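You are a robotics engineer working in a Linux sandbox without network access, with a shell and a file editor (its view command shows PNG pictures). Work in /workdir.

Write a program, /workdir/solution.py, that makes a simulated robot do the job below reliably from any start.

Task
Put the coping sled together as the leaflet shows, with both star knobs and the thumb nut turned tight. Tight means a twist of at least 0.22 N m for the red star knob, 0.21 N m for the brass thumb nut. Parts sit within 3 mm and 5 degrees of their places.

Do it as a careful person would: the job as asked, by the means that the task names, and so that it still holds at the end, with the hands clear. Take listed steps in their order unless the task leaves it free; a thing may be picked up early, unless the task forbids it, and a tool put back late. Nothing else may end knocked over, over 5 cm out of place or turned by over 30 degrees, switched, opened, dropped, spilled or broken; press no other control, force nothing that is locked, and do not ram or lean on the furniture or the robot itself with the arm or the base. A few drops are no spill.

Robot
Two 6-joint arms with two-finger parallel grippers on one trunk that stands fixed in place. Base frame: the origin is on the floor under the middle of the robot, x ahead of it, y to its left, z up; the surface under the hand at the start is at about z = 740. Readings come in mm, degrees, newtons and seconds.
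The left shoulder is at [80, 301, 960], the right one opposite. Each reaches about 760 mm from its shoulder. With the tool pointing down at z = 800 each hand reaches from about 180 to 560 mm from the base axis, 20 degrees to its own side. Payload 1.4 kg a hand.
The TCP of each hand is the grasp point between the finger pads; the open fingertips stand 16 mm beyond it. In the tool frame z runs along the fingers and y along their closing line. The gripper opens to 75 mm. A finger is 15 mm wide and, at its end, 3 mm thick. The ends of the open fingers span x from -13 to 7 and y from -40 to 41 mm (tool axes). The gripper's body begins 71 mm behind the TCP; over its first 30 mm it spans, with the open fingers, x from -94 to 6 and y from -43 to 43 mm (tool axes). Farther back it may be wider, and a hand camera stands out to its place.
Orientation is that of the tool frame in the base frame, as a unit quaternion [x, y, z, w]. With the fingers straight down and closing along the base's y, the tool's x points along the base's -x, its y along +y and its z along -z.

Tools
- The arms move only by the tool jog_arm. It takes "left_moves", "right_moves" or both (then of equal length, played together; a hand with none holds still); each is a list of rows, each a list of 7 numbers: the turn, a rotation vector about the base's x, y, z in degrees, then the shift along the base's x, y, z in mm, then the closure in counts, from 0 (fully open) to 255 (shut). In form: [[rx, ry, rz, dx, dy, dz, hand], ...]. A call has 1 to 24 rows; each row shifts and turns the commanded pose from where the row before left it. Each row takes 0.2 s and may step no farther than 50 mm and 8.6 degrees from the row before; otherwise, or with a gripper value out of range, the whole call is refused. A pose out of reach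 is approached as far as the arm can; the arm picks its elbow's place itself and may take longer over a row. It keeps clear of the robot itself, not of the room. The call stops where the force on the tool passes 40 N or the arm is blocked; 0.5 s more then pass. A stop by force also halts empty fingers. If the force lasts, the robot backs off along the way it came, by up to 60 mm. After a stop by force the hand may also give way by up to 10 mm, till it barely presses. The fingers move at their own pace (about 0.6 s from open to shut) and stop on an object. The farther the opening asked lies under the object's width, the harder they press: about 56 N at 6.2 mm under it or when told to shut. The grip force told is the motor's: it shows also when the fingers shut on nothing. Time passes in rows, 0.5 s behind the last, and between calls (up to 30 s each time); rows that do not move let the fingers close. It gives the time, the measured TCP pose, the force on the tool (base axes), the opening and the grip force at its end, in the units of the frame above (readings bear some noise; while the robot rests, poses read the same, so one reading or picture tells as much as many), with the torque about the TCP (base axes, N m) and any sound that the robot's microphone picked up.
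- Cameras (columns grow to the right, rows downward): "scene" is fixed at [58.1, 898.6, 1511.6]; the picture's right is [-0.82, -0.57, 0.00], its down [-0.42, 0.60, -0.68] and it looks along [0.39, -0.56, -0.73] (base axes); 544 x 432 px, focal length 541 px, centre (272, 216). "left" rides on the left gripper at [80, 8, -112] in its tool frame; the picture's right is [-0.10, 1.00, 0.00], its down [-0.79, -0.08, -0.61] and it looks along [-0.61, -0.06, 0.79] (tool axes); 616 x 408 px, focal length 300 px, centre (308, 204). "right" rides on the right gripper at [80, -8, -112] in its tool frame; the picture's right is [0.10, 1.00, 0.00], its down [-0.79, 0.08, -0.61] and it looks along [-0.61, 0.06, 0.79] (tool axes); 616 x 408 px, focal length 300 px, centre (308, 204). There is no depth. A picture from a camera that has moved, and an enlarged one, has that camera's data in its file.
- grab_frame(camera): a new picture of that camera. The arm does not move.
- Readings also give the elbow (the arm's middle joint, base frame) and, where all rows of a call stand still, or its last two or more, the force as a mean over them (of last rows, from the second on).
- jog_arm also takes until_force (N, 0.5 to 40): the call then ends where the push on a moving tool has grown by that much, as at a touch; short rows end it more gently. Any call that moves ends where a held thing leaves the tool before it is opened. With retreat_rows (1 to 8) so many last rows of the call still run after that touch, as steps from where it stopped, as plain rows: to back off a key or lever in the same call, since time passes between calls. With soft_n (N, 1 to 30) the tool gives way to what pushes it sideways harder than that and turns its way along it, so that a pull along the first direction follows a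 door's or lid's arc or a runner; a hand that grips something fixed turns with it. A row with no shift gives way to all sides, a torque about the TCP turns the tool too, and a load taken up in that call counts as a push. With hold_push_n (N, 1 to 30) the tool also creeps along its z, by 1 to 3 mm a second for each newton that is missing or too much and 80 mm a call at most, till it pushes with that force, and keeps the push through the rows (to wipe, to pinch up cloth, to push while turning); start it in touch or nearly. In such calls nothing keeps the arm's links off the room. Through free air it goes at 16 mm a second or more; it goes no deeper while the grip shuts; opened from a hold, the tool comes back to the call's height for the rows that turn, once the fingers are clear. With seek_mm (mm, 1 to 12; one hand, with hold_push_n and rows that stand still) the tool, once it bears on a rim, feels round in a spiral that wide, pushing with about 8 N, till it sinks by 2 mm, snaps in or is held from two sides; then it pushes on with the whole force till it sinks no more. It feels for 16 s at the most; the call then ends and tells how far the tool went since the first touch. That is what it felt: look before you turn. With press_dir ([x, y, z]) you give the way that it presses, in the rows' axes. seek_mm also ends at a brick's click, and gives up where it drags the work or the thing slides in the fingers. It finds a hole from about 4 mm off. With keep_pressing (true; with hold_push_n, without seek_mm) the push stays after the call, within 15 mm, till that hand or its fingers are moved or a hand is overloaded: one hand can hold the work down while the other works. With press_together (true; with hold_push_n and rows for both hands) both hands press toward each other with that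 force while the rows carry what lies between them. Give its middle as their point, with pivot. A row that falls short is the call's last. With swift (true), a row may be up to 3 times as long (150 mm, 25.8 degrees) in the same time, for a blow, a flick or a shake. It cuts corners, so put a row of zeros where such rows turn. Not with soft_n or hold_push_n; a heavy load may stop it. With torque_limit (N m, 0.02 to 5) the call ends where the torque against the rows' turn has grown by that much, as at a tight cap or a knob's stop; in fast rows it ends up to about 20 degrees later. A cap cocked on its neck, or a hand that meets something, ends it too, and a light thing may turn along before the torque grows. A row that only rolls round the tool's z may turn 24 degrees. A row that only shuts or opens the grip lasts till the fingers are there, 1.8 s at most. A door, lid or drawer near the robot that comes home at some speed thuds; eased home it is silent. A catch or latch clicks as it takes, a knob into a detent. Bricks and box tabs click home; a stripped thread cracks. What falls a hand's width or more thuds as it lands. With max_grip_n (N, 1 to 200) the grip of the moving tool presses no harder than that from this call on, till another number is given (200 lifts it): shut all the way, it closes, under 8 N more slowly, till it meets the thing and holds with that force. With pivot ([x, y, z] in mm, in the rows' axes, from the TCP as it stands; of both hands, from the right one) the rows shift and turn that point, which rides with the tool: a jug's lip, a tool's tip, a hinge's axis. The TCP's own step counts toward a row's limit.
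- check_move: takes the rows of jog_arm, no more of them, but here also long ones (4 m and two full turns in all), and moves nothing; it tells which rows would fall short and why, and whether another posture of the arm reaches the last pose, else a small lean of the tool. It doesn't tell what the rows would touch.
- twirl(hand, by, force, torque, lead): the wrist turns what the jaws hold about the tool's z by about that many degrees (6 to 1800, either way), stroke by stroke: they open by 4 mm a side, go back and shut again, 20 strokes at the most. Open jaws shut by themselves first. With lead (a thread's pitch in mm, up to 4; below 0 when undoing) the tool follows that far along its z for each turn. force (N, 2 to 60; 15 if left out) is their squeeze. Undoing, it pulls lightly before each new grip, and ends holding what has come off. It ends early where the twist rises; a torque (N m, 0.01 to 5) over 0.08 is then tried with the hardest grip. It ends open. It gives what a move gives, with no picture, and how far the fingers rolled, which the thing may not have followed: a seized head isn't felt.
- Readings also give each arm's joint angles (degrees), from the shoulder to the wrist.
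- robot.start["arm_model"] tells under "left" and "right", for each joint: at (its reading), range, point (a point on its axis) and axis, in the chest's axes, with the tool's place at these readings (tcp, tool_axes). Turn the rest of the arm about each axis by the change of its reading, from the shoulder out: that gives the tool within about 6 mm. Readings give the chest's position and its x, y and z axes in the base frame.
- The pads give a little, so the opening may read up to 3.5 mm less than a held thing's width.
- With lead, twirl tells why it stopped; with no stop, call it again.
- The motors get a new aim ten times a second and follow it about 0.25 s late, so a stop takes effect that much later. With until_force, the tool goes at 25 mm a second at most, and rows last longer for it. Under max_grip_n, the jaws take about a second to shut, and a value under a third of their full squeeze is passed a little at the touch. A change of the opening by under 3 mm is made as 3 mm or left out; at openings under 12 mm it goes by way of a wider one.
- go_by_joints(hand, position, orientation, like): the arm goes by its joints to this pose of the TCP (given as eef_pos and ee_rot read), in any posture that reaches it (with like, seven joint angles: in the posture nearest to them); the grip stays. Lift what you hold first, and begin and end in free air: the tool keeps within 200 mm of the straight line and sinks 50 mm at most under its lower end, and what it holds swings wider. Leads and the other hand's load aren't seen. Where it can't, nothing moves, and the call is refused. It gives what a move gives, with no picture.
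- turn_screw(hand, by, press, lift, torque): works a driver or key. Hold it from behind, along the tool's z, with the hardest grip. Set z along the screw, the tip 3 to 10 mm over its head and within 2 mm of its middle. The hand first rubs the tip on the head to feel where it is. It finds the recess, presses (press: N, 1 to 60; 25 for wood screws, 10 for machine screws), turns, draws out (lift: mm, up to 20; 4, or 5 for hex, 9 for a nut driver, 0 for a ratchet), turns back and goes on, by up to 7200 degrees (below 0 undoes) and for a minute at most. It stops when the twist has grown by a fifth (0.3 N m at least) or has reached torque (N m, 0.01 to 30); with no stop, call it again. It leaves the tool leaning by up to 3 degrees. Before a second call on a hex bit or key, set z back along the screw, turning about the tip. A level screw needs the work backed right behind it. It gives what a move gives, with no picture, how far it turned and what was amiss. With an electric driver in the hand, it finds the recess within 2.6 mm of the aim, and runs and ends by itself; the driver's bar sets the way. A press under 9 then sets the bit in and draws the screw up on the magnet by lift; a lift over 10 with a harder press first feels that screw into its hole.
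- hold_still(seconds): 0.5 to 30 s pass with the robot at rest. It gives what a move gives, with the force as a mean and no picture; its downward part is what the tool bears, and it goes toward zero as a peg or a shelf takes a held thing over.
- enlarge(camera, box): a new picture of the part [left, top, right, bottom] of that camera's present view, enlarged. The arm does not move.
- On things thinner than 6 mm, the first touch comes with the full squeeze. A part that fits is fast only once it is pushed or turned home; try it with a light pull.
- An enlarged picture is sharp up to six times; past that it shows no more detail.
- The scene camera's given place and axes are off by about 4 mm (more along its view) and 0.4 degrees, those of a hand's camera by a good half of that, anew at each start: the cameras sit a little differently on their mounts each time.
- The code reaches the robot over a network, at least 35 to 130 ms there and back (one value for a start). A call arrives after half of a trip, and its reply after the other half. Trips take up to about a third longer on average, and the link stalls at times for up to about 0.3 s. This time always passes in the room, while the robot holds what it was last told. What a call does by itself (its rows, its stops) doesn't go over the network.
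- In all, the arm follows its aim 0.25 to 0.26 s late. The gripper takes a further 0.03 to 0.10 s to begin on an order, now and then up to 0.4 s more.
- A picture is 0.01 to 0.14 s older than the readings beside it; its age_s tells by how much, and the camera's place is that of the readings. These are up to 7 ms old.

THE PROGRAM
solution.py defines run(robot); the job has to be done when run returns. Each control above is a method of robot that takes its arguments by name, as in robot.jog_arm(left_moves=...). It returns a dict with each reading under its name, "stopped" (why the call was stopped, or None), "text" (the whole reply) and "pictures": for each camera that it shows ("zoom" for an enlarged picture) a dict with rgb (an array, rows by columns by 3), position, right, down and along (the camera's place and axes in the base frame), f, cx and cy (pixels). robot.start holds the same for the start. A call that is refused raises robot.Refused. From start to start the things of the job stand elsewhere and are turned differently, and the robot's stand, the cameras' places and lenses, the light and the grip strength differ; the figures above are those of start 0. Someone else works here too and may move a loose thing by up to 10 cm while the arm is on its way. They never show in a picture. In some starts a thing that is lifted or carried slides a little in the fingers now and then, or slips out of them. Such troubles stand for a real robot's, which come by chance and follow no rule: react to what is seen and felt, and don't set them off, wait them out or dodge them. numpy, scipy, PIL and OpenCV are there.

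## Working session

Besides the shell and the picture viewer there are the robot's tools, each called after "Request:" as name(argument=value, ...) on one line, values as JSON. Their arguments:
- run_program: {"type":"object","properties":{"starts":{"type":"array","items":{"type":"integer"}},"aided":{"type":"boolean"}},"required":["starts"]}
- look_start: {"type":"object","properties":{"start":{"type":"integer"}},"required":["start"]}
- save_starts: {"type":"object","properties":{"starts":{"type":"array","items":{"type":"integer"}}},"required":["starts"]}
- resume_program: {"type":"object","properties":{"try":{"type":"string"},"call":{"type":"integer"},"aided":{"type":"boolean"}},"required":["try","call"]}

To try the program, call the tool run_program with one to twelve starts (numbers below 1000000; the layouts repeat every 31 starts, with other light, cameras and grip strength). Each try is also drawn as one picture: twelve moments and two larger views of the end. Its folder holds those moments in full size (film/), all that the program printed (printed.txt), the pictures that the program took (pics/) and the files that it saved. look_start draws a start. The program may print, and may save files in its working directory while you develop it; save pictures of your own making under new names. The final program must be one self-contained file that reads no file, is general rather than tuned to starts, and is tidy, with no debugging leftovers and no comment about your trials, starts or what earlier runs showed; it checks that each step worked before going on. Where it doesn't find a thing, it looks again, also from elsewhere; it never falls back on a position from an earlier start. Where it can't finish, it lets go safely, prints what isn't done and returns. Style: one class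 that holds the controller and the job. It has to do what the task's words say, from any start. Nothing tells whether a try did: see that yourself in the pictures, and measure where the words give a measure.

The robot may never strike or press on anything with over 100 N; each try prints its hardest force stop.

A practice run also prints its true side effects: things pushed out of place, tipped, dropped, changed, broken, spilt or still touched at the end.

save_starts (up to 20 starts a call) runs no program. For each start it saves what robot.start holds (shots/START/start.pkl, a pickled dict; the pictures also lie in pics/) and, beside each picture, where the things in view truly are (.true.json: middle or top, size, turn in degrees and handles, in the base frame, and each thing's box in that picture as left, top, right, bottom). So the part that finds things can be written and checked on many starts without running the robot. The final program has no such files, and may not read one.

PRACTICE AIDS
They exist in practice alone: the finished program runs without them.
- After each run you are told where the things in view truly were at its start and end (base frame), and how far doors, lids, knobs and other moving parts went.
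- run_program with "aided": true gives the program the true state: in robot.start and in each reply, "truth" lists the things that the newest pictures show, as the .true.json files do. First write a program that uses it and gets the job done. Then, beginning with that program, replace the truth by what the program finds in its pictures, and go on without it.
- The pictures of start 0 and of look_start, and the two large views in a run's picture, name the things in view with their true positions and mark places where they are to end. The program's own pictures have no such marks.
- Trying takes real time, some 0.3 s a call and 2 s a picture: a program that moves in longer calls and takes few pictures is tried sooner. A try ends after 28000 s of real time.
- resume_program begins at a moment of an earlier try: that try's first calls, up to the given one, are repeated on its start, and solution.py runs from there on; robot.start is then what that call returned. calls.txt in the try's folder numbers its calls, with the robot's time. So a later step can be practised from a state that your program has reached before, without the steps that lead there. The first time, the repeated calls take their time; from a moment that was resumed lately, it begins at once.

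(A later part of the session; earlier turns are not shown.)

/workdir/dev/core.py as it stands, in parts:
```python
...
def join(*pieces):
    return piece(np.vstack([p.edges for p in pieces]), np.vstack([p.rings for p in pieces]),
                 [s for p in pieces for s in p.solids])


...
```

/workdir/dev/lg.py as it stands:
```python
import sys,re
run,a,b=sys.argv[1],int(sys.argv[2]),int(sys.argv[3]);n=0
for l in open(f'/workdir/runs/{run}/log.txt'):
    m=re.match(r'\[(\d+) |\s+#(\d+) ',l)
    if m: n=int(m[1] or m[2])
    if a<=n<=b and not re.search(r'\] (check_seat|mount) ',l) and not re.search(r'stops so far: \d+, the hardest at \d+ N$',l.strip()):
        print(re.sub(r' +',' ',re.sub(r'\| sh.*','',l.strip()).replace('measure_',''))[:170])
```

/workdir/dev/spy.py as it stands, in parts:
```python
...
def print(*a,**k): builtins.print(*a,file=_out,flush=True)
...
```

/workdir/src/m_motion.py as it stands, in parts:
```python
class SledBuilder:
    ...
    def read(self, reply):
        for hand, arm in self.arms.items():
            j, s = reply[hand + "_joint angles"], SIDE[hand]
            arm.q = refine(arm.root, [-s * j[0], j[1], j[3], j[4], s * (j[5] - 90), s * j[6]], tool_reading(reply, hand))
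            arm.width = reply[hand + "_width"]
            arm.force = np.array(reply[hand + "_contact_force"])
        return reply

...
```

```bash
cd /workdir && python3 dev/sm.py 045 | grep -E "^==|OUT|:F|search|NONE|put_by|review|stopped|~ ~|\{#" | cut -c1-230 | head -90
```

```text
== 045_start101 <37 look_round True [489.  16. 263.] > <37 plan_slide [ -0. -80.  20.] 0 parts> <52 search_base True [410.5  38.3 -96.8]> <52 slide_base True [410.5  38.3 -96.8] wanted [409.  36.] -97> <52 plan_slide [0. 0. 0.] 0 
285 352s washer l t35 c8.8 | H294:0.10/0.12F [-0.8, 0.4, -0.6] take296:F
296 376s washer l t35 c9.0 | L300:0.10/0.26 [1.9, 11.6, -0.2] <308 search washer [ 501. -181.  759.]> take308:F
308 411s washer r t25 c9.8 | L312:0.17/0.27 [3.1, 3.4, 0.2] <316 search washer [ 501. -181.  759.]> take316:F
345 478s washer r t15 c2.5 | L349:0.40/0.38 [-0.1, 2.7, 0.6] <353 search washer [ 506. -178.  757.]> take353:F
353 492s washer r t15 c2.5 | L357:0.17/0.26 [-1.8, 1.8, -0.5] <361 search washer [ 506. -178.  757.]> take361:F
361 504s washer r t15 c2.5 | L365:0.12/0.21 [-2.1, 2.1, -0.4] <369 search washer [ 503. -177.  755.]> take369:F
369 514s washer r t15 c3.4 | L373:0.10/0.28 [2.2, -0.0, -0.5] <375 search washer [ 503. -177.  755.]> take375:F
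375 525s washer r t15 c4.1 | L379:0.06/0.12 [-1.4, 5.4, 1.3] <381 search washer [ 503. -177.  755.]> take381:F
381 536s washer r t15 c4.1 | L385:0.54/0.68 [-0.1, 0.2, 0.8] <389 search washer [ 503. -177.  755.]> take389:F
389 552s washer r t15 c4.3 | L393:0.40/0.57 [-0.7, 2.5, -1.0] <397 search washer [ 502. -177.  756.]> take397:F
397 566s washer r t15 c2.5 | L401:0.23/0.34 [0.0, -0.7, -0.5] <405 search washer [ 506. -175.  752.]> take405:F
405 580s washer r t15 c4.8 | L409:0.21/0.20 [-1.9, -0.1, 0.4] <411 search washer [ 506. -175.  752.]> take411:F
411 587s washer r t15 c5.9 | L415:0.50/0.62 [0.0, -0.4, 0.9] <419 search washer [ 503. -177.  755.]> take419:F
419 604s washer r t15 c6.4 | L423:0.10/0.17 [-0.1, 3.7, 0.9] <425 search washer [ 503. -177.  755.]> take425:F
425 616s washer r t5 c7.2 | L429:0.17/0.29 [3.6, -1.3, -0.2] <431 search washer [ 504. -174.  757.]> take431:F
431 626s washer r t15 c2.5 | L435:0.33/0.34 [-2.4, 1.1, -0.9] <439 search washer [ 504. -174.  757.]> take439:F
439 636s washer r t15 c2.5 | L443:0.19/0.22 [-0.5, -3.0, 0.2] <447 search washer [ 504. -174.  757.]> take447:F
447 647s washer r t15 c2.6 | L451:0.23/0.29 [-2.1, -2.4, 0.3] <455 search washer [ 504. -174.  757.]> take455:F
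455 658s washer r t35 c7.2 | L459:0.23/0.24 [1.2, 1.0, -1.4] <463 search washer [ 504. -174.  757.]> take463:F mount463:F {Not done: washer, star knob, star knob, walnut grip, thumb nut} {mounted 7 left 5 cpu 200}
== 045_start105 <37 look_round True [440.  98.  99.] > <37 plan_slide [0. 0. 0.] 0 parts>
61 107s guard l t15 c2.8 | H73:0.15/0.32F [-0.2, 2.5, -2.1] take75:F
119 160s block l t15 c4.4 | OUT173[-0.5, 1.3, -2.9] a4 in ~ ~ low -0.0 seat T 0.4 0.3 0.5
== 045_start62 <37 look_round True [439. 272. 268.] > <37 plan_slide [-0.  0.  0.] 0 parts>
37 45s guard l t35 c10.9 | a5 in low 0.1 {#75 jog_arm: left hand out of reach, approached as far as the arm can: row 1 (row 1: the a} seat T -0.4 -0.6 1.2
== 045_start63 <37 look_round True [433. 158. 327.] > <37 plan_slide [0. 0. 0.] 0 parts>
128 166s block l t15 c3.5 | take130:F
262 337s bar l t15 c2.4 | a5 in ~ ~ low 0.9 seat T 0.2 -0.1 1.3
== 045_start64 <37 look_round True [587.  47. 281.] > <37 plan_slide [ -0. -80. 140.] 1 parts>
37 45s guard l t15 c9.1 relay | L44:0.58/0.36 [-0.8, 1.2, -0.7] H47:0.90/0.67 [-0.9, 0.8, 3.0] L59:0.63/0.44 [-2.2, -0.5, 1.3] <59 plan_slide [ -0. -80. 140.] 0 parts> <71 search_base True [508.8 181.  -80.1]> <71 slide_base True 
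274 376s bar l t15 c2.2 | L280:0.00/0.10 [0.4, 0.2, 0.1] <283 search clamp bar [460. 513. 740.]> take283:F
== 045_start67 <37 look_round False [386. 151. 189.] chip guard> <83 look_round True [386. 151. 188.] > <83 plan_slide [0. 0. 0.] 0 parts>
83 132s guard l t15 c2.8 | a4 ~ OUT119[-11.3, 10.0, -5.2] a3 in low -0.5 seat T -0.2 0.3 1.0
904 1341s nut r t25 c7.1 | a3 in {#932 jog_arm: right hand out of reach, approached as far as the arm can: row 1 (row 1: the} left 15 432 222 4.8 h0 8.2 screw True 12 strokes 0 stops h 0.0  .2: 0.29/424 0.40/421 0.56/418 seat T -0
== 045_start68 <37 look_round True [563. 116. 274.] > <37 plan_slide [ -0. -80.  40.] 0 parts> <51 search_base True [487.8 153.6 -85.7]> <51 slide_base True [487.8 153.6 -85.7] wanted [483. 156.] -86> <51 plan_slide [0. 0. 0.] 0 p
51 94s block l t15 c37.4 relay | take53:F
95 173s guard l t15k15 c10.7 | L99:0.81/0.63 [0.6, 1.0, 2.2] a4 ~ ~ OUT132[-3.8, -1.5, -2.1] a3 in low 2.3 seat T -0.5 0.0 1.0
== 045_start69 <37 look_round True [458. 203. 267.] > <37 plan_slide [0. 0. 0.] 0 parts>
== 045_start71 <37 look_round True [559. 104. 276.] > <37 plan_slide [ -0. -80.  60.] 2 parts>
57 95s guard l t15 c8.7 relay | take62:F <62 plan_slide [ -0. -80.  60.] 1 parts>
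62 110s guard l t15 c9.3 relay | <84 plan_slide [ -0. -80.  60.] 0 parts> <96 search_base True [479.  162.  -85.2]> <96 slide_base True [479.  162.  -85.2] wanted [479. 164.] -84> <96 plan_slide [0. 0. 0.] 0 parts>
96 172s guard l t15 c4.1 | H104:1.00/1.00 [0.5, -2.8, -0.5] a5 ~ OUT133[-5.3, 2.0, -4.1] a8 in low 2.9 seat T -0.6 -0.1 1.7
1007 1465s nut r t25 c8.5 | a5 in {#1042 jog_arm: right hand out of reach, approached as far as the arm can: row 1 (row 1: th} left 15 438 222 4.6 h0 8.7 screw True 12 strokes 0 stops h 1.1   427 w 27.7: 0.53/431 0.48/427 seat T 0
== 045_start77 <37 look_round True [457. 264. 279.] > <37 plan_slide [0. 0. 0.] 0 parts>
264 296s washer l t15 c3.4 | a3 in ~ ~ ~ ~ ~ low 6.0 seat T -0.2 -0.1 0.9
314 370s washer l t25 c4.1 | H322:1.00/0.99F [-0.2, 0.3, 0.0] take324:F
== 045_start94 <37 look_round True [431. 152. 327.] > <37 plan_slide [-0.  0.  0.] 0 parts>
122 146s block l t15 c3.6 | a6 in ~ ~ low 0.5 seat T 0.2 -0.4 0.1
263 316s bar l t15 c2.4 | a4 in ~ ~ low -0.4 seat T -0.1 -0.5 0.2
845 1259s nut l t35 c7.5 | a3 ~ ~ in left 15 432 240 4.1 h0 7.8 screw True 13 strokes 0 stops h 0.0  411 0.14/407 0.49/396 0.45/391 seat T -0.4 0.6 0.6 {The sled is put together.} {mounted 12 left 0 cpu 162}
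== 045_start97 <37 look_round True [508.  78. 251.] > <37 plan_slide [ 12. -60.   0.] 0 parts> <52 search_base True [446.   78.8 -98.9]> <52 slide_base True [446.   78.8 -98.9] wanted [448.  78.] -97> <52 plan_slide [0. 0. 0.] 0 p
138 204s block l t15 c3.4 | take140:F
140 210s block l t15 c2.8 | take142:F
238 315s bar l t15 c2.4 | a5 in ~ ~ low 1.0 seat T 0.3 -0.7 1.0
610 912s knob r t25 c7.4 | a3 in {#638 jog_arm: right hand out of reach, approached as far as the arm can: row 1 (row 1: the} left 15 444 228 4.6 h0 8.3 screw True 13 strokes 0 stops h -0.3  377 0.30/374 0.40/370 0.42/366 seat T -
```

```bash
cd /workdir && cat > dev/tw2.py <<'E'
import glob,re,sys,numpy as np
for d in sorted(glob.glob('/workdir/runs/%s*'%sys.argv[1])):
    L=open(d+'/log.txt').read().split('\n');st=[]
    for l in L:
        if '] stroke ' in l: st.append(l)
        if '] screw_down' in l and st:
            T=[[float(x.split('/')[0]) for x in s.split(': ')[1].split()] for s in st]
            Y=[[float(x.split('/')[1]) for x in s.split(': ')[1].split()] for s in st]
            hs=[float(s.split()[5]) for s in st];ok=[s.split()[3]=='True' for s in st]
            k=ok.index(True) if True in ok else len(st)-1
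            free=np.concatenate([t for t,h in zip(T,hs) if h>=3]);b=np.concatenate([t for t,h in zip(T[:k],hs) if h<3] or [[0]])
            print(d[-7:],len(st),'%.2f~%.2f %.2f~%.2f'%(np.median(free),free.std(),np.median(b),b.std()),*['| h%.1f %d: %s'%(hs[i],float(st[i].split()[7])-Y[i][-1],' '.join('%d'%round(100*x) for x in T[i][-12:])) for i in range(k,len(st))],l.split()[-1][0])
            st=[]
E
python3 dev/tw2.py 045
```

```text
tart105 13 0.03~0.03 0.04~0.03 | h-0.3 45: 2 14 28 30 31 38 47 T
tart105 13 0.04~0.03 0.02~0.04 | h0.1 32: 11 23 32 35 39 45 T
tart105 12 0.04~0.02 0.02~0.03 | h-0.4 118: 0 4 4 2 0 4 5 13 39 44 | h-0.8 6: 41 36 T
start62 13 0.05~0.03 0.05~0.03 | h-0.4 28: 12 27 38 37 48 T
start62 13 0.06~0.04 0.05~0.04 | h-0.5 32: 12 20 30 33 38 38 T
start62 12 0.04~0.03 0.01~0.02 | h0.8 144: 5 2 2 3 4 3 8 23 26 36 38 48 | h0.1 32: 32 25 18 3 43 44 T
start63 13 0.06~0.04 0.04~0.05 | h-0.2 20: 13 35 44 T
start63 13 0.06~0.04 0.07~0.04 | h0.7 175: 0 -1 7 4 1 9 0 7 8 13 34 43 | h0.1 6: 31 49 T
start63 13 0.02~0.02 0.02~0.03 | h0.2 34: 7 17 39 44 T
start64 13 0.06~0.05 0.04~0.06 | h0.2 9: 27 45 53 T
start64 13 0.04~0.05 0.03~0.05 | h-0.3 24: 7 32 38 45 T
start64 12 0.05~0.04 0.05~0.03 | h0.9 126: 8 3 2 8 7 9 7 12 30 33 41 50 | h0.3 5: 48 58 T
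start67 13 0.08~0.03 0.04~0.04 | h-0.2 36: 4 21 27 29 30 41 46 T
start67 13 0.08~0.04 0.03~0.04 | h-0.0 20: 11 35 46 T
start67 12 0.03~0.04 0.05~0.05 | h1.1 135: 7 4 8 6 -1 5 -1 9 23 25 36 46 | h0.0 9: 29 40 56 T
start68 13 0.06~0.03 0.02~0.04 | h-0.7 28: 12 25 33 42 41 T
start68 13 0.07~0.04 0.03~0.05 | h-0.6 10: 27 45 47 T
start68 12 0.05~0.03 0.04~0.03 | h0.6 126: 5 0 0 0 3 1 0 6 21 30 38 46 | h0.8 9: 23 41 54 T
start69 13 0.05~0.04 0.04~0.04 | h-0.7 32: 11 26 29 28 37 41 T
start69 13 0.05~0.03 0.02~0.03 | h0.3 177: 1 0 1 5 5 2 8 3 16 35 36 46 | h-0.5 6: 43 55 T
start69 12 0.06~0.04 0.06~0.02 | h1.3 74: 6 8 7 24 28 36 42 | h-0.5 20: 12 47 51 T
start71 13 0.07~0.04 0.06~0.04 | h-0.5 24: 12 28 39 39 T
start71 13 0.06~0.05 0.05~0.04 | h-0.6 35: 13 26 33 37 31 41 54 T
start71 12 0.05~0.03 0.06~0.03 | h0.0 88: 2 2 1 0 9 21 31 32 41 48 | h1.1 6: 53 48 T
start77 13 0.06~0.05 0.05~0.03 | h-0.5 36: 1 20 29 31 26 40 51 T
start77 13 0.06~0.04 0.03~0.03 | h0.4 32: 7 21 34 39 36 50 T
start77 12 0.02~0.04 0.04~0.03 | h1.6 128: 6 6 7 9 3 25 28 37 47 | h0.4 9: 29 46 54 T
start94 13 0.07~0.04 0.01~0.05 | h-0.0 24: 14 36 38 52 T
start94 13 0.04~0.03 0.03~0.04 | h0.7 176: 3 4 6 2 4 3 2 14 16 26 37 41 | h0.2 6: 36 50 T
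start94 13 0.04~0.03 0.07~0.03 | h0.4 172: 7 4 6 7 1 8 11 19 19 30 37 40 | h0.0 36: 27 19 21 8 14 49 45 T
start97 13 0.08~0.03 0.08~0.05 | h-0.4 13: 27 35 37 51 T
start97 13 0.07~0.05 0.05~0.03 | h-0.3 43: 5 9 24 30 40 42 T
start97 12 0.03~0.02 0.03~0.02 | h1.0 80: 6 4 5 3 14 35 44 | h0.5 22: 30 27 15 23 38 48 T
```

```bash
cd /workdir && wc -l src/*.py && python3 dev/lg.py 045_start101 280 300
```

```text
   197 src/a_geom.py
   128 src/b_shape.py
   299 src/c_vis.py
   202 src/d_models.py
   167 src/m_motion.py
   125 src/n_sight.py
    91 src/o_plan.py
   117 src/p_survey.py
   118 src/q_grasp.py
   334 src/r_handle.py
   105 src/s_screw.py
    90 src/t_arrange.py
   102 src/u_job.py
  2075 total
[280 348s] sink to 12 b0 got 11.8 [-0.2 0. 0. 0.4]
[281 350s] sink to -1 b0 got -0.8 [-0.3 0.1 -0.4 -0.7]
[281 350s] lower True -0.8
[281 350s] thread_on True
[285 352s] inspect [-0. 0.1 0.1 0.1 -0.5 0.9] sh 0.96/0.78 n 107 d [-0. 0.1 0.1 0.1 -0.5 0.9]
[285 352s] choose washer l t35 c8.8
True [ [ 495. -166. 759.] 0 h 330 to [409. 133. 794.] 68
[288 365s] loose sh 1.00/1.00 n 48 d [ 0.3 -0.1 -0. 1.3 -0.5 -1. ]
[290 368s] loose sh 1.00/1.00 n 48 d [ 0.3 -0.2 -0. 1.5 -1.2 -1.6]
[294 373s] held False w 25.5 sh 0.10/0.12 n 5 d [ 1.5 2.3 -0.1 -0.8 0.4 -0.6]
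[296 376s] take False
[296 376s] choose washer l t35 c9.0
True [ [ 496. -161. 756.] 0 h 300 to [409. 133. 794.] 98
[300 392s] loose sh 0.10/0.26 n 5 d [ 0.1 0.1 -0. 1.9 11.6 -0.2]
```

```bash
cd /workdir && cat src/q_grasp.py src/r_handle.py
```

```text
    # ------------------------------------------------------------ choosing grasps

    def effort(self, arm, pose, start, opening, points, bound=np.inf):
        """How awkward it is to come straight to a tool pose from a start; infinite if that is over a bound."""
        path, joints, room = [], np.inf, np.inf
        for step in np.linspace(0, start[:3, 3] - pose[:3, 3], 4):
            path.append(self.solve(arm, shift(step) @ pose))
            joints = min(joints, 0 if path[-1] is None else self.room_in_joints(arm, path[-1]))
            if joints < 3 or 25 / joints > bound:
                return np.inf
        for angles in path:
            room = min(room, self.clearance(arm, angles, opening, points))
            if room < 2 or 25 / joints + 15 / room > bound:
                return np.inf
        return 25 / joints + 15 / room + sum(5 for failed in self.failed if norm(gap(failed, pose) / FAILED_NEAR) < 1)

    def options(self, kind, pose, points, rise=None, skews=(0,)):
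        """For each arm and each way to hold a part at a pose: the least cost, and the heading and skew that have it.

        With a rise the pose is a seat, to which the part comes straight down from that height.
        """
        points = points[(points[:, 2] > pose[2, 3] + 1) & (norm(points[:, :2] - pose[:2, 3], axis=1) < 420)]
        with_own = np.vstack([points, apply(pose, kind.skin)])
        step = 180 if kind.period > 100 else 36 if kind is KNOB and not rise else 15
        tilts = TILTS if rise else {**TILTS, **STRETCHES}
        best = {}
        for (arm, span), tilt in product(zip(self.arms.values(), self.spans(pose[:3, 3])), tilts):
            if span > 790 or tips_at(kind, tilt) > max(kind.height - 5.5, kind.tips):
                continue
            for skew, heading in product(skews, np.arange(0, 360, step) + 90 * (kind is KNOB)):
                key = arm.name, tilt, heading * (kind.period == 360)
                cost = tilts[tilt] + (strain(span) if rise else 2 * (skew != 0) + abs(skew) / 10)
                bound, tool = best.get(key, (32,))[0], pose @ swung(kind, heading, skew) @ grasp_on(kind, heading, tilt)
                start = shift(0, 0, rise) @ tool if rise else hover_over(kind, tool)
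                if cost < bound and (not skew or distance(points, moved(kind.shape.solids, pose @ swung(kind, heading, skew))) > 0):
                    cost += self.effort(arm, tool, start, opening_for(kind, skew), with_own if skew else points, bound - cost)
                    if cost < bound:
                        best[key] = cost, heading, skew
        return best

    def pick_options(self, part, points):
        skews = (0, 15, -15, 30, -30, 42, -42) if part.kind.period > 100 else (0, 12, -12) if part.kind is KNOB else (0,)
        return self.options(part.kind, part.pose, points, skews=skews)

    def seat_options(self, kind, seat, points, base):
        return self.options(kind, base @ seat, points, entries(seat)[0] + 25)

    def spots(self, kind, points, wish):
        """Free places on the table for a part, in the order of a function of the place."""
        cells, near, found = GRID[::4, ::4].reshape(-1, 3), cKDTree(points[:, :2]), []
        for cell in cells[np.argsort(wish(cells))[:900]]:
            if all(norm(cell - pose[:3, 3]) > 45 for pose in found):
                for yaw in range(0, kind.period, 45) if kind.period > 100 else [0]:
                    outline = apply(on_table(*cell[:2], yaw), kind.skin[::5])
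                    if self.inside_table(outline) > 20 and near.query(outline[:, :2])[0].min() > 24:
                        found.append(on_table(*cell[:2], yaw))
                        yield found[-1]

    def spans(self, points):
        """How far some points are from the left and from the right shoulder."""
        return np.array([norm(points[..., :2] - arm.root[:2, 3], axis=-1) for arm in self.arms.values()])

    def relay(self, part, place, starts, ends=None, avoid=(), without=()):
        """The cheapest carry from a place to a spot on the table, clear of some points, counting the next carry too."""
        points = self.obstacles([part, *without])
        hands = [list(SIDE).index(min(options, key=options.get)[0]) for options in (starts, ends) if options]
        taken = np.vstack([points, apply(self.base_pose(), footprint(145, 95)), *avoid])
        best = cheapest([])

        def wish(cells):
            return np.abs(self.spans(cells)[hands] - 400).max(0) + 0.15 * norm(cells - place[:3, 3], axis=1)

        for count, spot in enumerate(self.spots(part.kind, taken, wish) if starts and ends != {} else ()):
            if count >= (12 if best.cost < 20 else 40 if best.cost < np.inf else 120):
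                break
            there = self.options(part.kind, spot, points)
            way = link(starts, there, part, spot)
            way.cost += RELAY_COST * (1 + part.moves) + link(there, there if ends is None else ends, part, spot).cost
            best = cheapest([best, way])
        return best

    def plan(self, part, seat, without=()):
        """The next carry that brings a part to its seat: straight there, or to a spot where it is taken anew."""
        points = self.obstacles([part, *without])
        starts, ends = self.pick_options(part, points), self.seat_options(part.kind, seat, points, self.base_pose())
        best = link(starts, ends, part, self.base_pose() @ seat)
        best.seated = True
        if best.cost > RELAY_COST + 5:
            best = cheapest([best, self.relay(part, part.pose, starts, ends, without=without)])
        return best

    def plan_aside(self, part, avoid=()):
        """The carry that takes a part out of the way."""
        starts = self.pick_options(part, self.obstacles([part]))
        return self.relay(part, part.pose, starts, avoid=[apply(part.pose, footprint(30, 30)), *avoid])

    def loose(self, kinds=KINDS):
        return [part for part in self.parts if part.pose is not None and not part.mounted and part.kind in kinds]

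    def choose(self, kind, seat):
        """The best carry toward filling a seat; it may be one that clears a neighbour away first."""
        best = cheapest(self.plan(part, seat) for part in self.loose([kind]))
        for part in self.loose([kind]):
            places = part.pose, self.base_pose() @ seat
            others = sorted((other for other in self.loose() if other is not part),
                            key=lambda other: min(apart(other.pose, place) for place in places))
            for count in range(1, min(len(others), 5) + 1):
                if best.cost < 12 + 4 * count:
                    break
                then = self.plan(part, seat, others[:count])
                if then.cost + 8 * count < best.cost:
                    needed = [apply(place, footprint(110, 110)) for place in (*places, then.target)]
                    way = self.plan_aside(others[count - 1], needed)
                    way.cost = then.cost + way.cost * count
                    best = cheapest([best, way])
                    break
        return best if best.cost < np.inf else None

    # ------------------------------------------------------------ taking and leaving parts

    def move(self, arm, pose, pace=0.4, **options):
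        """Takes the tool straight to a pose nearby."""
        here = self.tool(arm)
        path = [inverse(self.root(arm), between(here, pose, share))
                for share in np.linspace(0, 1, int(norm(gap(here, pose)[3:]) / 10) + 2)[1:]]
        near = all(q is not None and np.abs(q - arm.q).max() < 60 for q in path)
        return near and self.drive(arm, path, pace, **options)

    def levers(self, arm, point):
        """The tool's turn and the shift of a point that rides with it, for one degree of each joint."""
        rates = jacobian(self.root(arm), self.angles(arm))
        rates[3:] += np.cross(np.radians(rates[:3].T), point - self.tool(arm)[:3, 3]).T
        return rates

    def nudge(self, arm, rates, step):
        """Makes a small step, given in units of its tolerance, with the joints whose stick and slip harm it least."""
        best = (np.inf, None)
        for chosen in product((0, 1), repeat=6):
            used = rates * chosen
            change = np.linalg.solve(used.T @ used + np.eye(6) * 0.02, used.T @ step)
            change *= np.abs(change) > 0.08
            cost = norm(rates @ change - step) ** 2 + norm(rates * 0.13 * (change != 0)) ** 2 + 99 * (not change.any())
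            best = min(best, (cost, change), key=lambda choice: choice[0])
        return self.drive(arm, [self.angles(arm) + best[1]], hold=2)

    def close_up(self, arm, kind, in_camera, margin=8.0):
        return self.look(arm, apply(in_camera, kind.skin), margin)

    def notice(self, view):
        """Brings the places of the loose parts up to date with a view; gives the parts that it shows."""
        pairs = [(apart(part.pose, s.pose), part, s) for s in self.sightings(view) for part in self.loose([s.kind])]
        shown, used = [], []
        for moved_by, part, s in sorted(pairs, key=lambda pair: pair[0]):
            if moved_by < (135 if s.sure > 0.4 else 25) and part not in shown and s not in used:
                if distance(self.obstacles([part], fixed=False), moved(part.kind.shape.solids, s.pose)) > -2:
                    shown.append(part)
                    used.append(s)
                    if s.sure > 0.3 and (moved_by < 10 or self.fit_loose(view, part, 3).share < 0.8):
                        part.pose = s.pose
        return shown

    def fit_loose(self, view, part, doubt):
        """Fits a part that lies within some mm of where it is thought to be; a washer may be on its peg or off it."""
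        kind, camera, best = part.kind, self.camera(view), Record(share=-1.0)
        ray = part.pose[:3, 3] - camera[:3, 3]
        spread = np.diag([0.5, 0.5, doubt * 100 / kind.radius if kind.period else 0.5, doubt, doubt, 2]) ** 2
        for level in (part.level, 0.0, PEG_HEIGHT) if kind is WASHER else (part.level,):
            resting = shift(ray * (TABLE + level - part.pose[2, 3]) / ray[2]) @ part.pose
            found = fit_lying(kind, view, inv(camera) @ resting, spread, self.blockers(view, [part]), doubt + 1)
            if found.share > best.share + 0.15:
                best = Record(**vars(found), level=level)
        return best

    def measure_loose(self, arm, part, *doubts):
        """Looks closely at a loose part, allowing for one doubt after another; tells whether it is there."""
        for doubt in doubts:
            view = self.close_up(arm, part.kind, inv(self.tool(arm) @ arm.mount) @ part.pose, 6 + doubt)
            found = self.fit_loose(view, part, doubt)
            if found.share > 0.6 or found.share + found.ends > 1.2:
                part.pose, part.spread, part.level = levelled(self.camera(view) @ found.pose), found.spread, found.level
                return True
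        return False

    def measure_held(self, arm, closely=False):
        """Fits the part between the fingers, which may have slid; tells whether it is still there."""
        part, kind = arm.held, arm.held.kind
        if abs(arm.width + 1.5 - kind.width) > 4:
            return False
        to_part = np.kron(np.eye(2), (arm.mount @ part.in_camera)[:3, :3].T)
        spread = to_part @ np.diag([1, 3, 1.5, 2.5, 1.5, 2.5]) ** 2 @ to_part.T
        spread[2, 2] += 6 ** 2 * (kind is KNOB)
        best = Record(share=0.0)
        for slid in np.arange(0, kind.height - kind.tips, 8):
            expected = part.in_camera @ shift(0, 0, -slid)
            view = self.close_up(arm, kind, expected, 7)
            blockers = self.blockers(view, [part])
            found = fit_part(kind, view, expected, spread * (4 if slid else 1), blockers, 5)
            if found.share > best.share + 0.1:
                best, views = found, [view]
            if best.share > 0.75:
                break
        if best.share < 0.5:
            return False
        if closely and kind.period > 100:
            thirds = np.array_split(kind.skin[np.argsort(kind.skin[:, 0])], 3)
            views = [self.look(arm, apply(best.pose, third), 2) for third in thirds]
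        change = to_vector(inv(part.in_camera) @ best.pose)
        if norm(change[[3, 5]]) < 2.5 and norm(change[:2]) < 2:
            found = fit(kind.shape, kind.rim, views, part.in_camera, part.spread + spread * 0.01, blockers, 1.5, best.pose)
        else:
            found = fit(kind.shape, kind.rim, views, best.pose, spread, blockers, 1.5)
        part.in_camera, part.spread = found.pose, found.spread
        return True

    def held_pose(self, arm):
        return self.tool(arm) @ arm.mount @ arm.held.in_camera

    def tool_for(self, arm, pose):
        """The tool's pose that puts the held part at a pose."""
        return pose @ inv(arm.mount @ arm.held.in_camera)

    def take(self, way):
        """Picks a part up; False if it is not where it was, or does not come between the fingers."""
        arm, part, kind, planned = self.arms[way.hand], way.part, way.part.kind, way.part.pose
        swing, opening = swung(kind, way.heading, way.skew), opening_for(kind, way.skew)
        grasp = swing @ shift(0, 0, max(0.7 - tips_at(kind, way.tilt) - part.level, 0)) @ grasp_on(kind, way.heading, way.tilt)
        arm.closure, way.tool = closure_for(opening + 4), planned @ grasp
        if not self.travel(arm, self.solve(arm, hover_over(kind, way.tool))):
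            return False
        shown = self.notice(self.look(arm))
        if part in shown and apart(part.pose, planned) > 20:
            return False
        if not self.measure_loose(arm, part, 3 if part in shown else 8, 16):
            self.search(part)
            return False
        part.pose = nearest_twin(kind, part.pose, planned)
        if abs(yaw_of(inv(planned) @ part.pose)) > 20 or apart(part.pose, planned) > 25:
            return False
        if self.effort(arm, part.pose @ grasp, self.tool(arm), opening, self.around(part)) == np.inf:
            return False
        self.move(arm, shift(0, 0, 10) @ part.pose @ grasp, hold=2)
        if not self.measure_loose(arm, part, 2, 6):
            self.rise(arm, HOVER)
            self.search(part)
            return False
        part.pose = nearest_twin(kind, part.pose, planned)
        for _ in range(2):
            self.move(arm, part.pose @ grasp, hold=2)
            if norm(gap(self.tool(arm), part.pose @ grasp)[3:]) < 4:
                break
        self.fingers(arm, 0)
        arm.held, part.in_camera = part, inv(self.tool(arm) @ arm.mount) @ part.pose @ swing
        part.spread = part.spread + np.diag([1, 0.3, 2, 1, 1.5, 0.5]) ** 2 * (9 if way.skew else 1)
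        if not self.measure_held(arm):
            self.let_go(arm)
            return False
        part.pose = None
        self.rise(arm, HOVER)
        return self.measure_held(arm, closely=True)

    def around(self, part):
        points = self.obstacles([part])
        return points[points[:, 2] > part.pose[2, 3] + 1]

    def let_go(self, arm, rise=HOVER):
        part = arm.held
        part.pose, part.level, arm.held = levelled(self.held_pose(arm)), 0.0, None
        self.fingers(arm, part.kind.width + 14)
        self.rise(arm, rise)

    def set_down(self, arm, pose):
        """Leaves the held part on the table."""
        if not self.travel(arm, self.solve(arm, shift(0, 0, 35) @ self.tool_for(arm, pose))):
            return False
        self.measure_held(arm)
        self.move(arm, shift(0, 0, 6) @ self.tool_for(arm, pose))
        self.move(arm, shift(0, 0, -1) @ self.tool_for(arm, pose), 0.15, free=False)
        part = arm.held
        self.let_go(arm)
        return self.measure_loose(arm, part, 4) or self.search(part)

    def put_by(self, arm, way):
        """Leaves the held part at any free spot, or else where it is."""
        key = way.hand, way.tilt, way.heading * (way.part.kind.period == 360)
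        for _ in range(3):
            spot = self.relay(way.part, self.held_pose(arm), {key: (0, way.heading, 0)})
            if spot.cost < np.inf and (self.set_down(arm, spot.target) or not arm.held):
                return
            self.failed += [self.tool_for(arm, spot.target)] if spot.cost < np.inf else []
        self.lay_down(arm)

    def lay_down(self, arm):
        """Lowers the held part onto whatever is under it, and lets go."""
        self.move(arm, shift(0, 0, TABLE - self.held_pose(arm)[2, 3]) @ self.tool(arm), 0.15, free=False, until_force=12)
        self.let_go(arm)

    # ------------------------------------------------------------ putting parts on the studs and pins

    def misfit(self, arm, goal):
        """Looks at the base; gives the held part's pose and the step to a goal given in the base's frame."""
        to_camera = inv(self.tool(arm) @ arm.mount) @ self.base_pose()
        tips = np.array([*STUDS.values(), *[(*p, PIN_TOP) for p in PINS]])
        tips = tips[norm(tips[:, :2] - goal[:2, 3], axis=1) < max(arm.held.kind.radius, 30)]
        views = [self.look(arm), self.look(arm, apply(to_camera, tips), 20)]
        base = self.measure_base(views)
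        if base is None:
            return None, None
        here = self.held_pose(arm)
        step = gap(here, nearest_twin(arm.held.kind, base @ goal, here, seated=True))
        return here, step

    def aim(self, arm, goal, wait):
        """Holds the part about wait mm over a goal, where the shoulder alone takes it down; gives that turn."""
        span = arm.held.kind.span
        tolerance = np.array([1.2, 1.2, 20 / max(span, 3), 0.4, 0.4, 2.5])
        for tries in range(12):
            here, step = self.misfit(arm, goal)
            if here is None:
                return None
            rates = self.levers(arm, here[:3, 3])
            arc = rates[:, 1] / rates[5, 1]
            rest = step - arc * step[5]
            miss = norm(rest[3:5]) + span * np.radians(abs(rest[2]))
            if miss > 0.6 + 0.07 * tries or norm(rest[:2]) > 2.5 or step[5] > -1.5:
                rates[:5] -= np.outer(arc[:5], rates[5])
                self.nudge(arm, rates / tolerance[:, None], np.r_[rest[:5], step[5] + wait] / tolerance)
            elif step[5] < -1.5 * wait:
                self.drive(arm, [self.angles(arm) + (0, (step[5] + wait - 1) / rates[5, 1], 0, 0, 0, 0)], hold=2)
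            else:
                return step[5] / rates[5, 1]
        return None

    def height_over(self, arm, seat):
        return (inv(self.base_pose() @ seat) @ self.held_pose(arm))[2, 3]

    def wiggle(self, arm, size=1.0):
        """Rocks the wrist while the hand presses down, which frees a part that has caught."""
        rest, swings = arm.command, np.diag([0, 0, 0, 4, 3, 4])[3:] * size
        self.play(arm, [rest + sign * swing for swing in swings for sign in (1, 1, -1, -1)] + [rest], hold=2)
        arm.way[3:] = 0

    def sink(self, arm, seat, height, bearing=0.0):
        """Moves the held part to a height over its seat, or presses toward it; gives the height that it has then."""
        pose = nearest_twin(arm.held.kind, self.base_pose() @ seat @ shift(0, 0, height), self.held_pose(arm), True)
        self.move(arm, self.tool_for(arm, pose), 0.25, free=False, bearing=bearing)
        return self.height_over(arm, seat)

    def lower(self, arm, seat):
        """Takes the held part down its studs and pins; tells whether it gets to its seat."""
        floor, height, stalls = max(-arm.held.kind.tips, 0), self.height_over(arm, seat), 0
        while True:
            goal = max(height - 13, floor - 4)
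            height = self.sink(arm, seat, goal)
            if goal < floor and height < floor + 4.5:
                return True
            if height > goal + 7:
                if stalls == 7:
                    return False
                self.sink(arm, seat, height + 4)
                self.sink(arm, seat, height - 4, 1.5 * stalls)
                self.wiggle(arm, 1 + stalls / 6)
                height, stalls = self.height_over(arm, seat), stalls + 1

    def enter(self, arm, seat, tries):
        """Sets the held part on the tips of its studs or pins; tells whether they have found its holes."""
        part, entry = arm.held, shift(0, 0, entries(seat)[0]) @ seat
        angle = self.aim(arm, shift(0, 0, -0.7) @ entry, 4.5 if tries else 7)
        if angle is None:
            return False
        self.drive(arm, [self.angles(arm) + (0, angle + 0.3, 0, 0, 0, 0)], 0.15, hold=0, free=False)
        self.move(arm, shift(0, 0, -7 - self.height_over(arm, entry)) @ self.tool(arm), 0.15, free=False)
        depths = []
        for size in (0.7, 1.2, None):
            here, step = self.misfit(arm, entry)
            if here is None or norm(step[3:5]) > (5 if step[5] > 2.5 else 3.5):
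                break
            if step[5] > 2.5:
                return True
            depths.append(step[5])
            if size:
                self.wiggle(arm, size)
        # A part that rests on a flat tip is at the tip's height, which tells how far from the camera it is.
        if depths and (depths[0] < -0.5 or tries >= 2):
            ray = self.held_pose(arm)[:3, 3] - (self.tool(arm) @ arm.mount)[:3, 3]
            part.in_camera[:3, 3] *= 1 + np.clip(0.6 * depths[0] / ray[2], -0.02, 0.02)
        return False

    def thread_on(self, arm, seat):
        """Puts the held part over its studs and pins and takes it down to its seat, or to the start of its thread."""
        entry = shift(0, 0, entries(seat)[0]) @ seat
        for _ in range(2):
            start = self.tool_for(arm, self.base_pose() @ shift(0, 0, 22) @ entry)
            if not self.travel(arm, self.solve(arm, start)) or not self.measure_held(arm):
                return False
            here, step = self.misfit(arm, entry)
            if here is not None and norm(step[3:5]) < 20 or here is None and not self.search_base():
                break
        if here is None:
            return False
        self.move(arm, self.tool_for(arm, self.base_pose() @ shift(0, 0, 7) @ entry), hold=2)
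        for tries in range(5):
            if self.enter(arm, seat, tries):
                if self.sink(arm, seat, 4) < 12 if arm.held.kind in THREADED else self.lower(arm, seat):
                    return True
            for _ in range(8):
                if self.height_over(arm, entry) < 3:
                    self.sink(arm, seat, min(self.height_over(arm, seat) + 20, entries(seat)[0] + 8))
            if not self.measure_held(arm):
                break
        return False

    def inspect(self, arm, part, seat, heights=(0.0,), doubt=2.0):
        """Looks for a part on its stud at about one of some heights over its seat; gives its step from the seat, or None."""
        kind, part.pose = part.kind, self.base_pose() @ seat @ shift(0, 0, heights[0])
        points = np.vstack([kind.skin + (0, 0, height) for height in heights])
        views = [self.look(arm), self.look(arm, apply(inv(self.tool(arm) @ arm.mount) @ self.base_pose() @ seat, points), 12)]
        base = self.measure_base(views)
        seated = inv(self.camera(views[1])) @ (self.base_pose() if base is None else base) @ seat
        spread = np.diag([0.7, 0.7, 30 if kind is KNOB else 0.7, 0.7, 0.7, doubt]) ** 2
        blockers = self.blockers(views[1], [part])
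        fits = [fit_part(kind, views[1], seated @ shift(0, 0, height) @ turn("z", yaw), spread, blockers, 2 + doubt)
                for height in heights for yaw in ((0, 24, -24) if kind is KNOB else (0,))]
        found = max(fits, key=lambda found: found.share)
        miss = to_vector(inv(seated) @ found.pose)
        return miss if found.share > 0.5 and norm(miss[3:5]) < 2.5 and lean_of(inv(seated) @ found.pose) < 4 else None

    def review(self, part, seat):
        """Looks at a part's stud from other sides; gives the part's step from its seat, or None if it is not there."""
        part.pose = None
        for view in self.views_of(apply(self.base_pose() @ seat, (0, 0, 0)), 230):
            if self.measure_base([view], anywhere=True) is not None or self.search_base():
                arm = next(arm for arm in self.arms.values() if not arm.parked)
                miss = self.inspect(arm, part, seat, np.arange(0, entries(seat)[0], 6), 3)
                if miss is not None:
                    return miss
        return None

    def check_seat(self, part, seat):
        """Tells whether a part that was left on the base sits on its seat, and notes just how."""
        miss = self.inspect(next(arm for arm in self.arms.values() if not arm.parked), part, seat)
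        if miss is None or abs(miss[5]) >= 3:
            miss = self.review(part, seat)
        part.mounted = miss is not None and abs(miss[5]) < 3
        if part.mounted:
            part.seat = seat @ shift(*miss[3:5].clip(-0.7, 0.7)) @ turn("z", miss[2])
        elif miss is not None:
            part.pose = self.base_pose() @ seat @ from_vector(miss)
            part.level = part.pose[2, 3] - TABLE
        else:
            self.search(part)
        return part.mounted
```

```bash
cd /workdir && python3 dev/lg.py 045_start101 284 320; ls runs/045_start101/f029* runs/045_start101/f028[89]* runs/045_start101/f030[0-5]*; cat dev/mont.py
```

```text
[285 352s] inspect [-0. 0.1 0.1 0.1 -0.5 0.9] sh 0.96/0.78 n 107 d [-0. 0.1 0.1 0.1 -0.5 0.9]
[285 352s] choose washer l t35 c8.8
True [ [ 495. -166. 759.] 0 h 330 to [409. 133. 794.] 68
[288 365s] loose sh 1.00/1.00 n 48 d [ 0.3 -0.1 -0. 1.3 -0.5 -1. ]
[290 368s] loose sh 1.00/1.00 n 48 d [ 0.3 -0.2 -0. 1.5 -1.2 -1.6]
[294 373s] held False w 25.5 sh 0.10/0.12 n 5 d [ 1.5 2.3 -0.1 -0.8 0.4 -0.6]
[296 376s] take False
[296 376s] choose washer l t35 c9.0
True [ [ 496. -161. 756.] 0 h 300 to [409. 133. 794.] 98
[300 392s] loose sh 0.10/0.26 n 5 d [ 0.1 0.1 -0. 1.9 11.6 -0.2]
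[308 411s] search washer [ 501. -181. 759.]
[308 411s] take False
[308 411s] choose washer r t25 c9.8
True [ [ 501. -181. 759.] 0 h 315 to [409. 133. 794.] 98
[312 428s] loose sh 0.17/0.27 n 8 d [0.1 0.2 0. 3.1 3.4 0.2]
[316 436s] search washer [ 501. -181. 759.]
[316 436s] take False
[316 436s] choose washer r t25 c9.8
True [ [ 518. -223. 760.] 0 h 315 to [409. 133. 794.] 98
[319 453s] loose sh 0.98/0.98 n 47 d [-0.3 0.2 -0. -1. 0.7 1.1]
runs/045_start101/f0288_washer.jpg
runs/045_start101/f0290_washer.jpg
runs/045_start101/f0294_washer.jpg
runs/045_start101/f0298_grip.jpg
runs/045_start101/f0298_washer.jpg
runs/045_start101/f0299_washer.jpg
runs/045_start101/f0300_washer.jpg
runs/045_start101/f0302_grip.jpg
runs/045_start101/f0302_nut.jpg
runs/045_start101/f0302_washer.jpg
runs/045_start101/f0304_grip.jpg
runs/045_start101/f0304_washer.jpg
import sys
from PIL import Image, ImageDraw
def mont(files,out='/tmp/m.png',cols=3,scale=1.0):
    ims=[Image.open(f).convert('RGB') for f in files]
    W=int(max(i.width for i in ims)*scale);H=int(max(i.height for i in ims)*scale)
    rows=(len(ims)+cols-1)//cols
    M=Image.new('RGB',(W*cols,H*rows))
    for i,(im,f) in enumerate(zip(ims,files)):
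        if scale!=1: im=im.resize((int(im.width*scale),int(im.height*scale)),Image.LANCZOS)
        ImageDraw.Draw(im).text((3,3),f.split('/')[-1],fill=(255,255,0))
        M.paste(im,((i%cols)*W,(i//cols)*H))
    M.save(out)
if __name__=='__main__':
    mont(sys.argv[3:],cols=int(sys.argv[1]),scale=float(sys.argv[2]))
```

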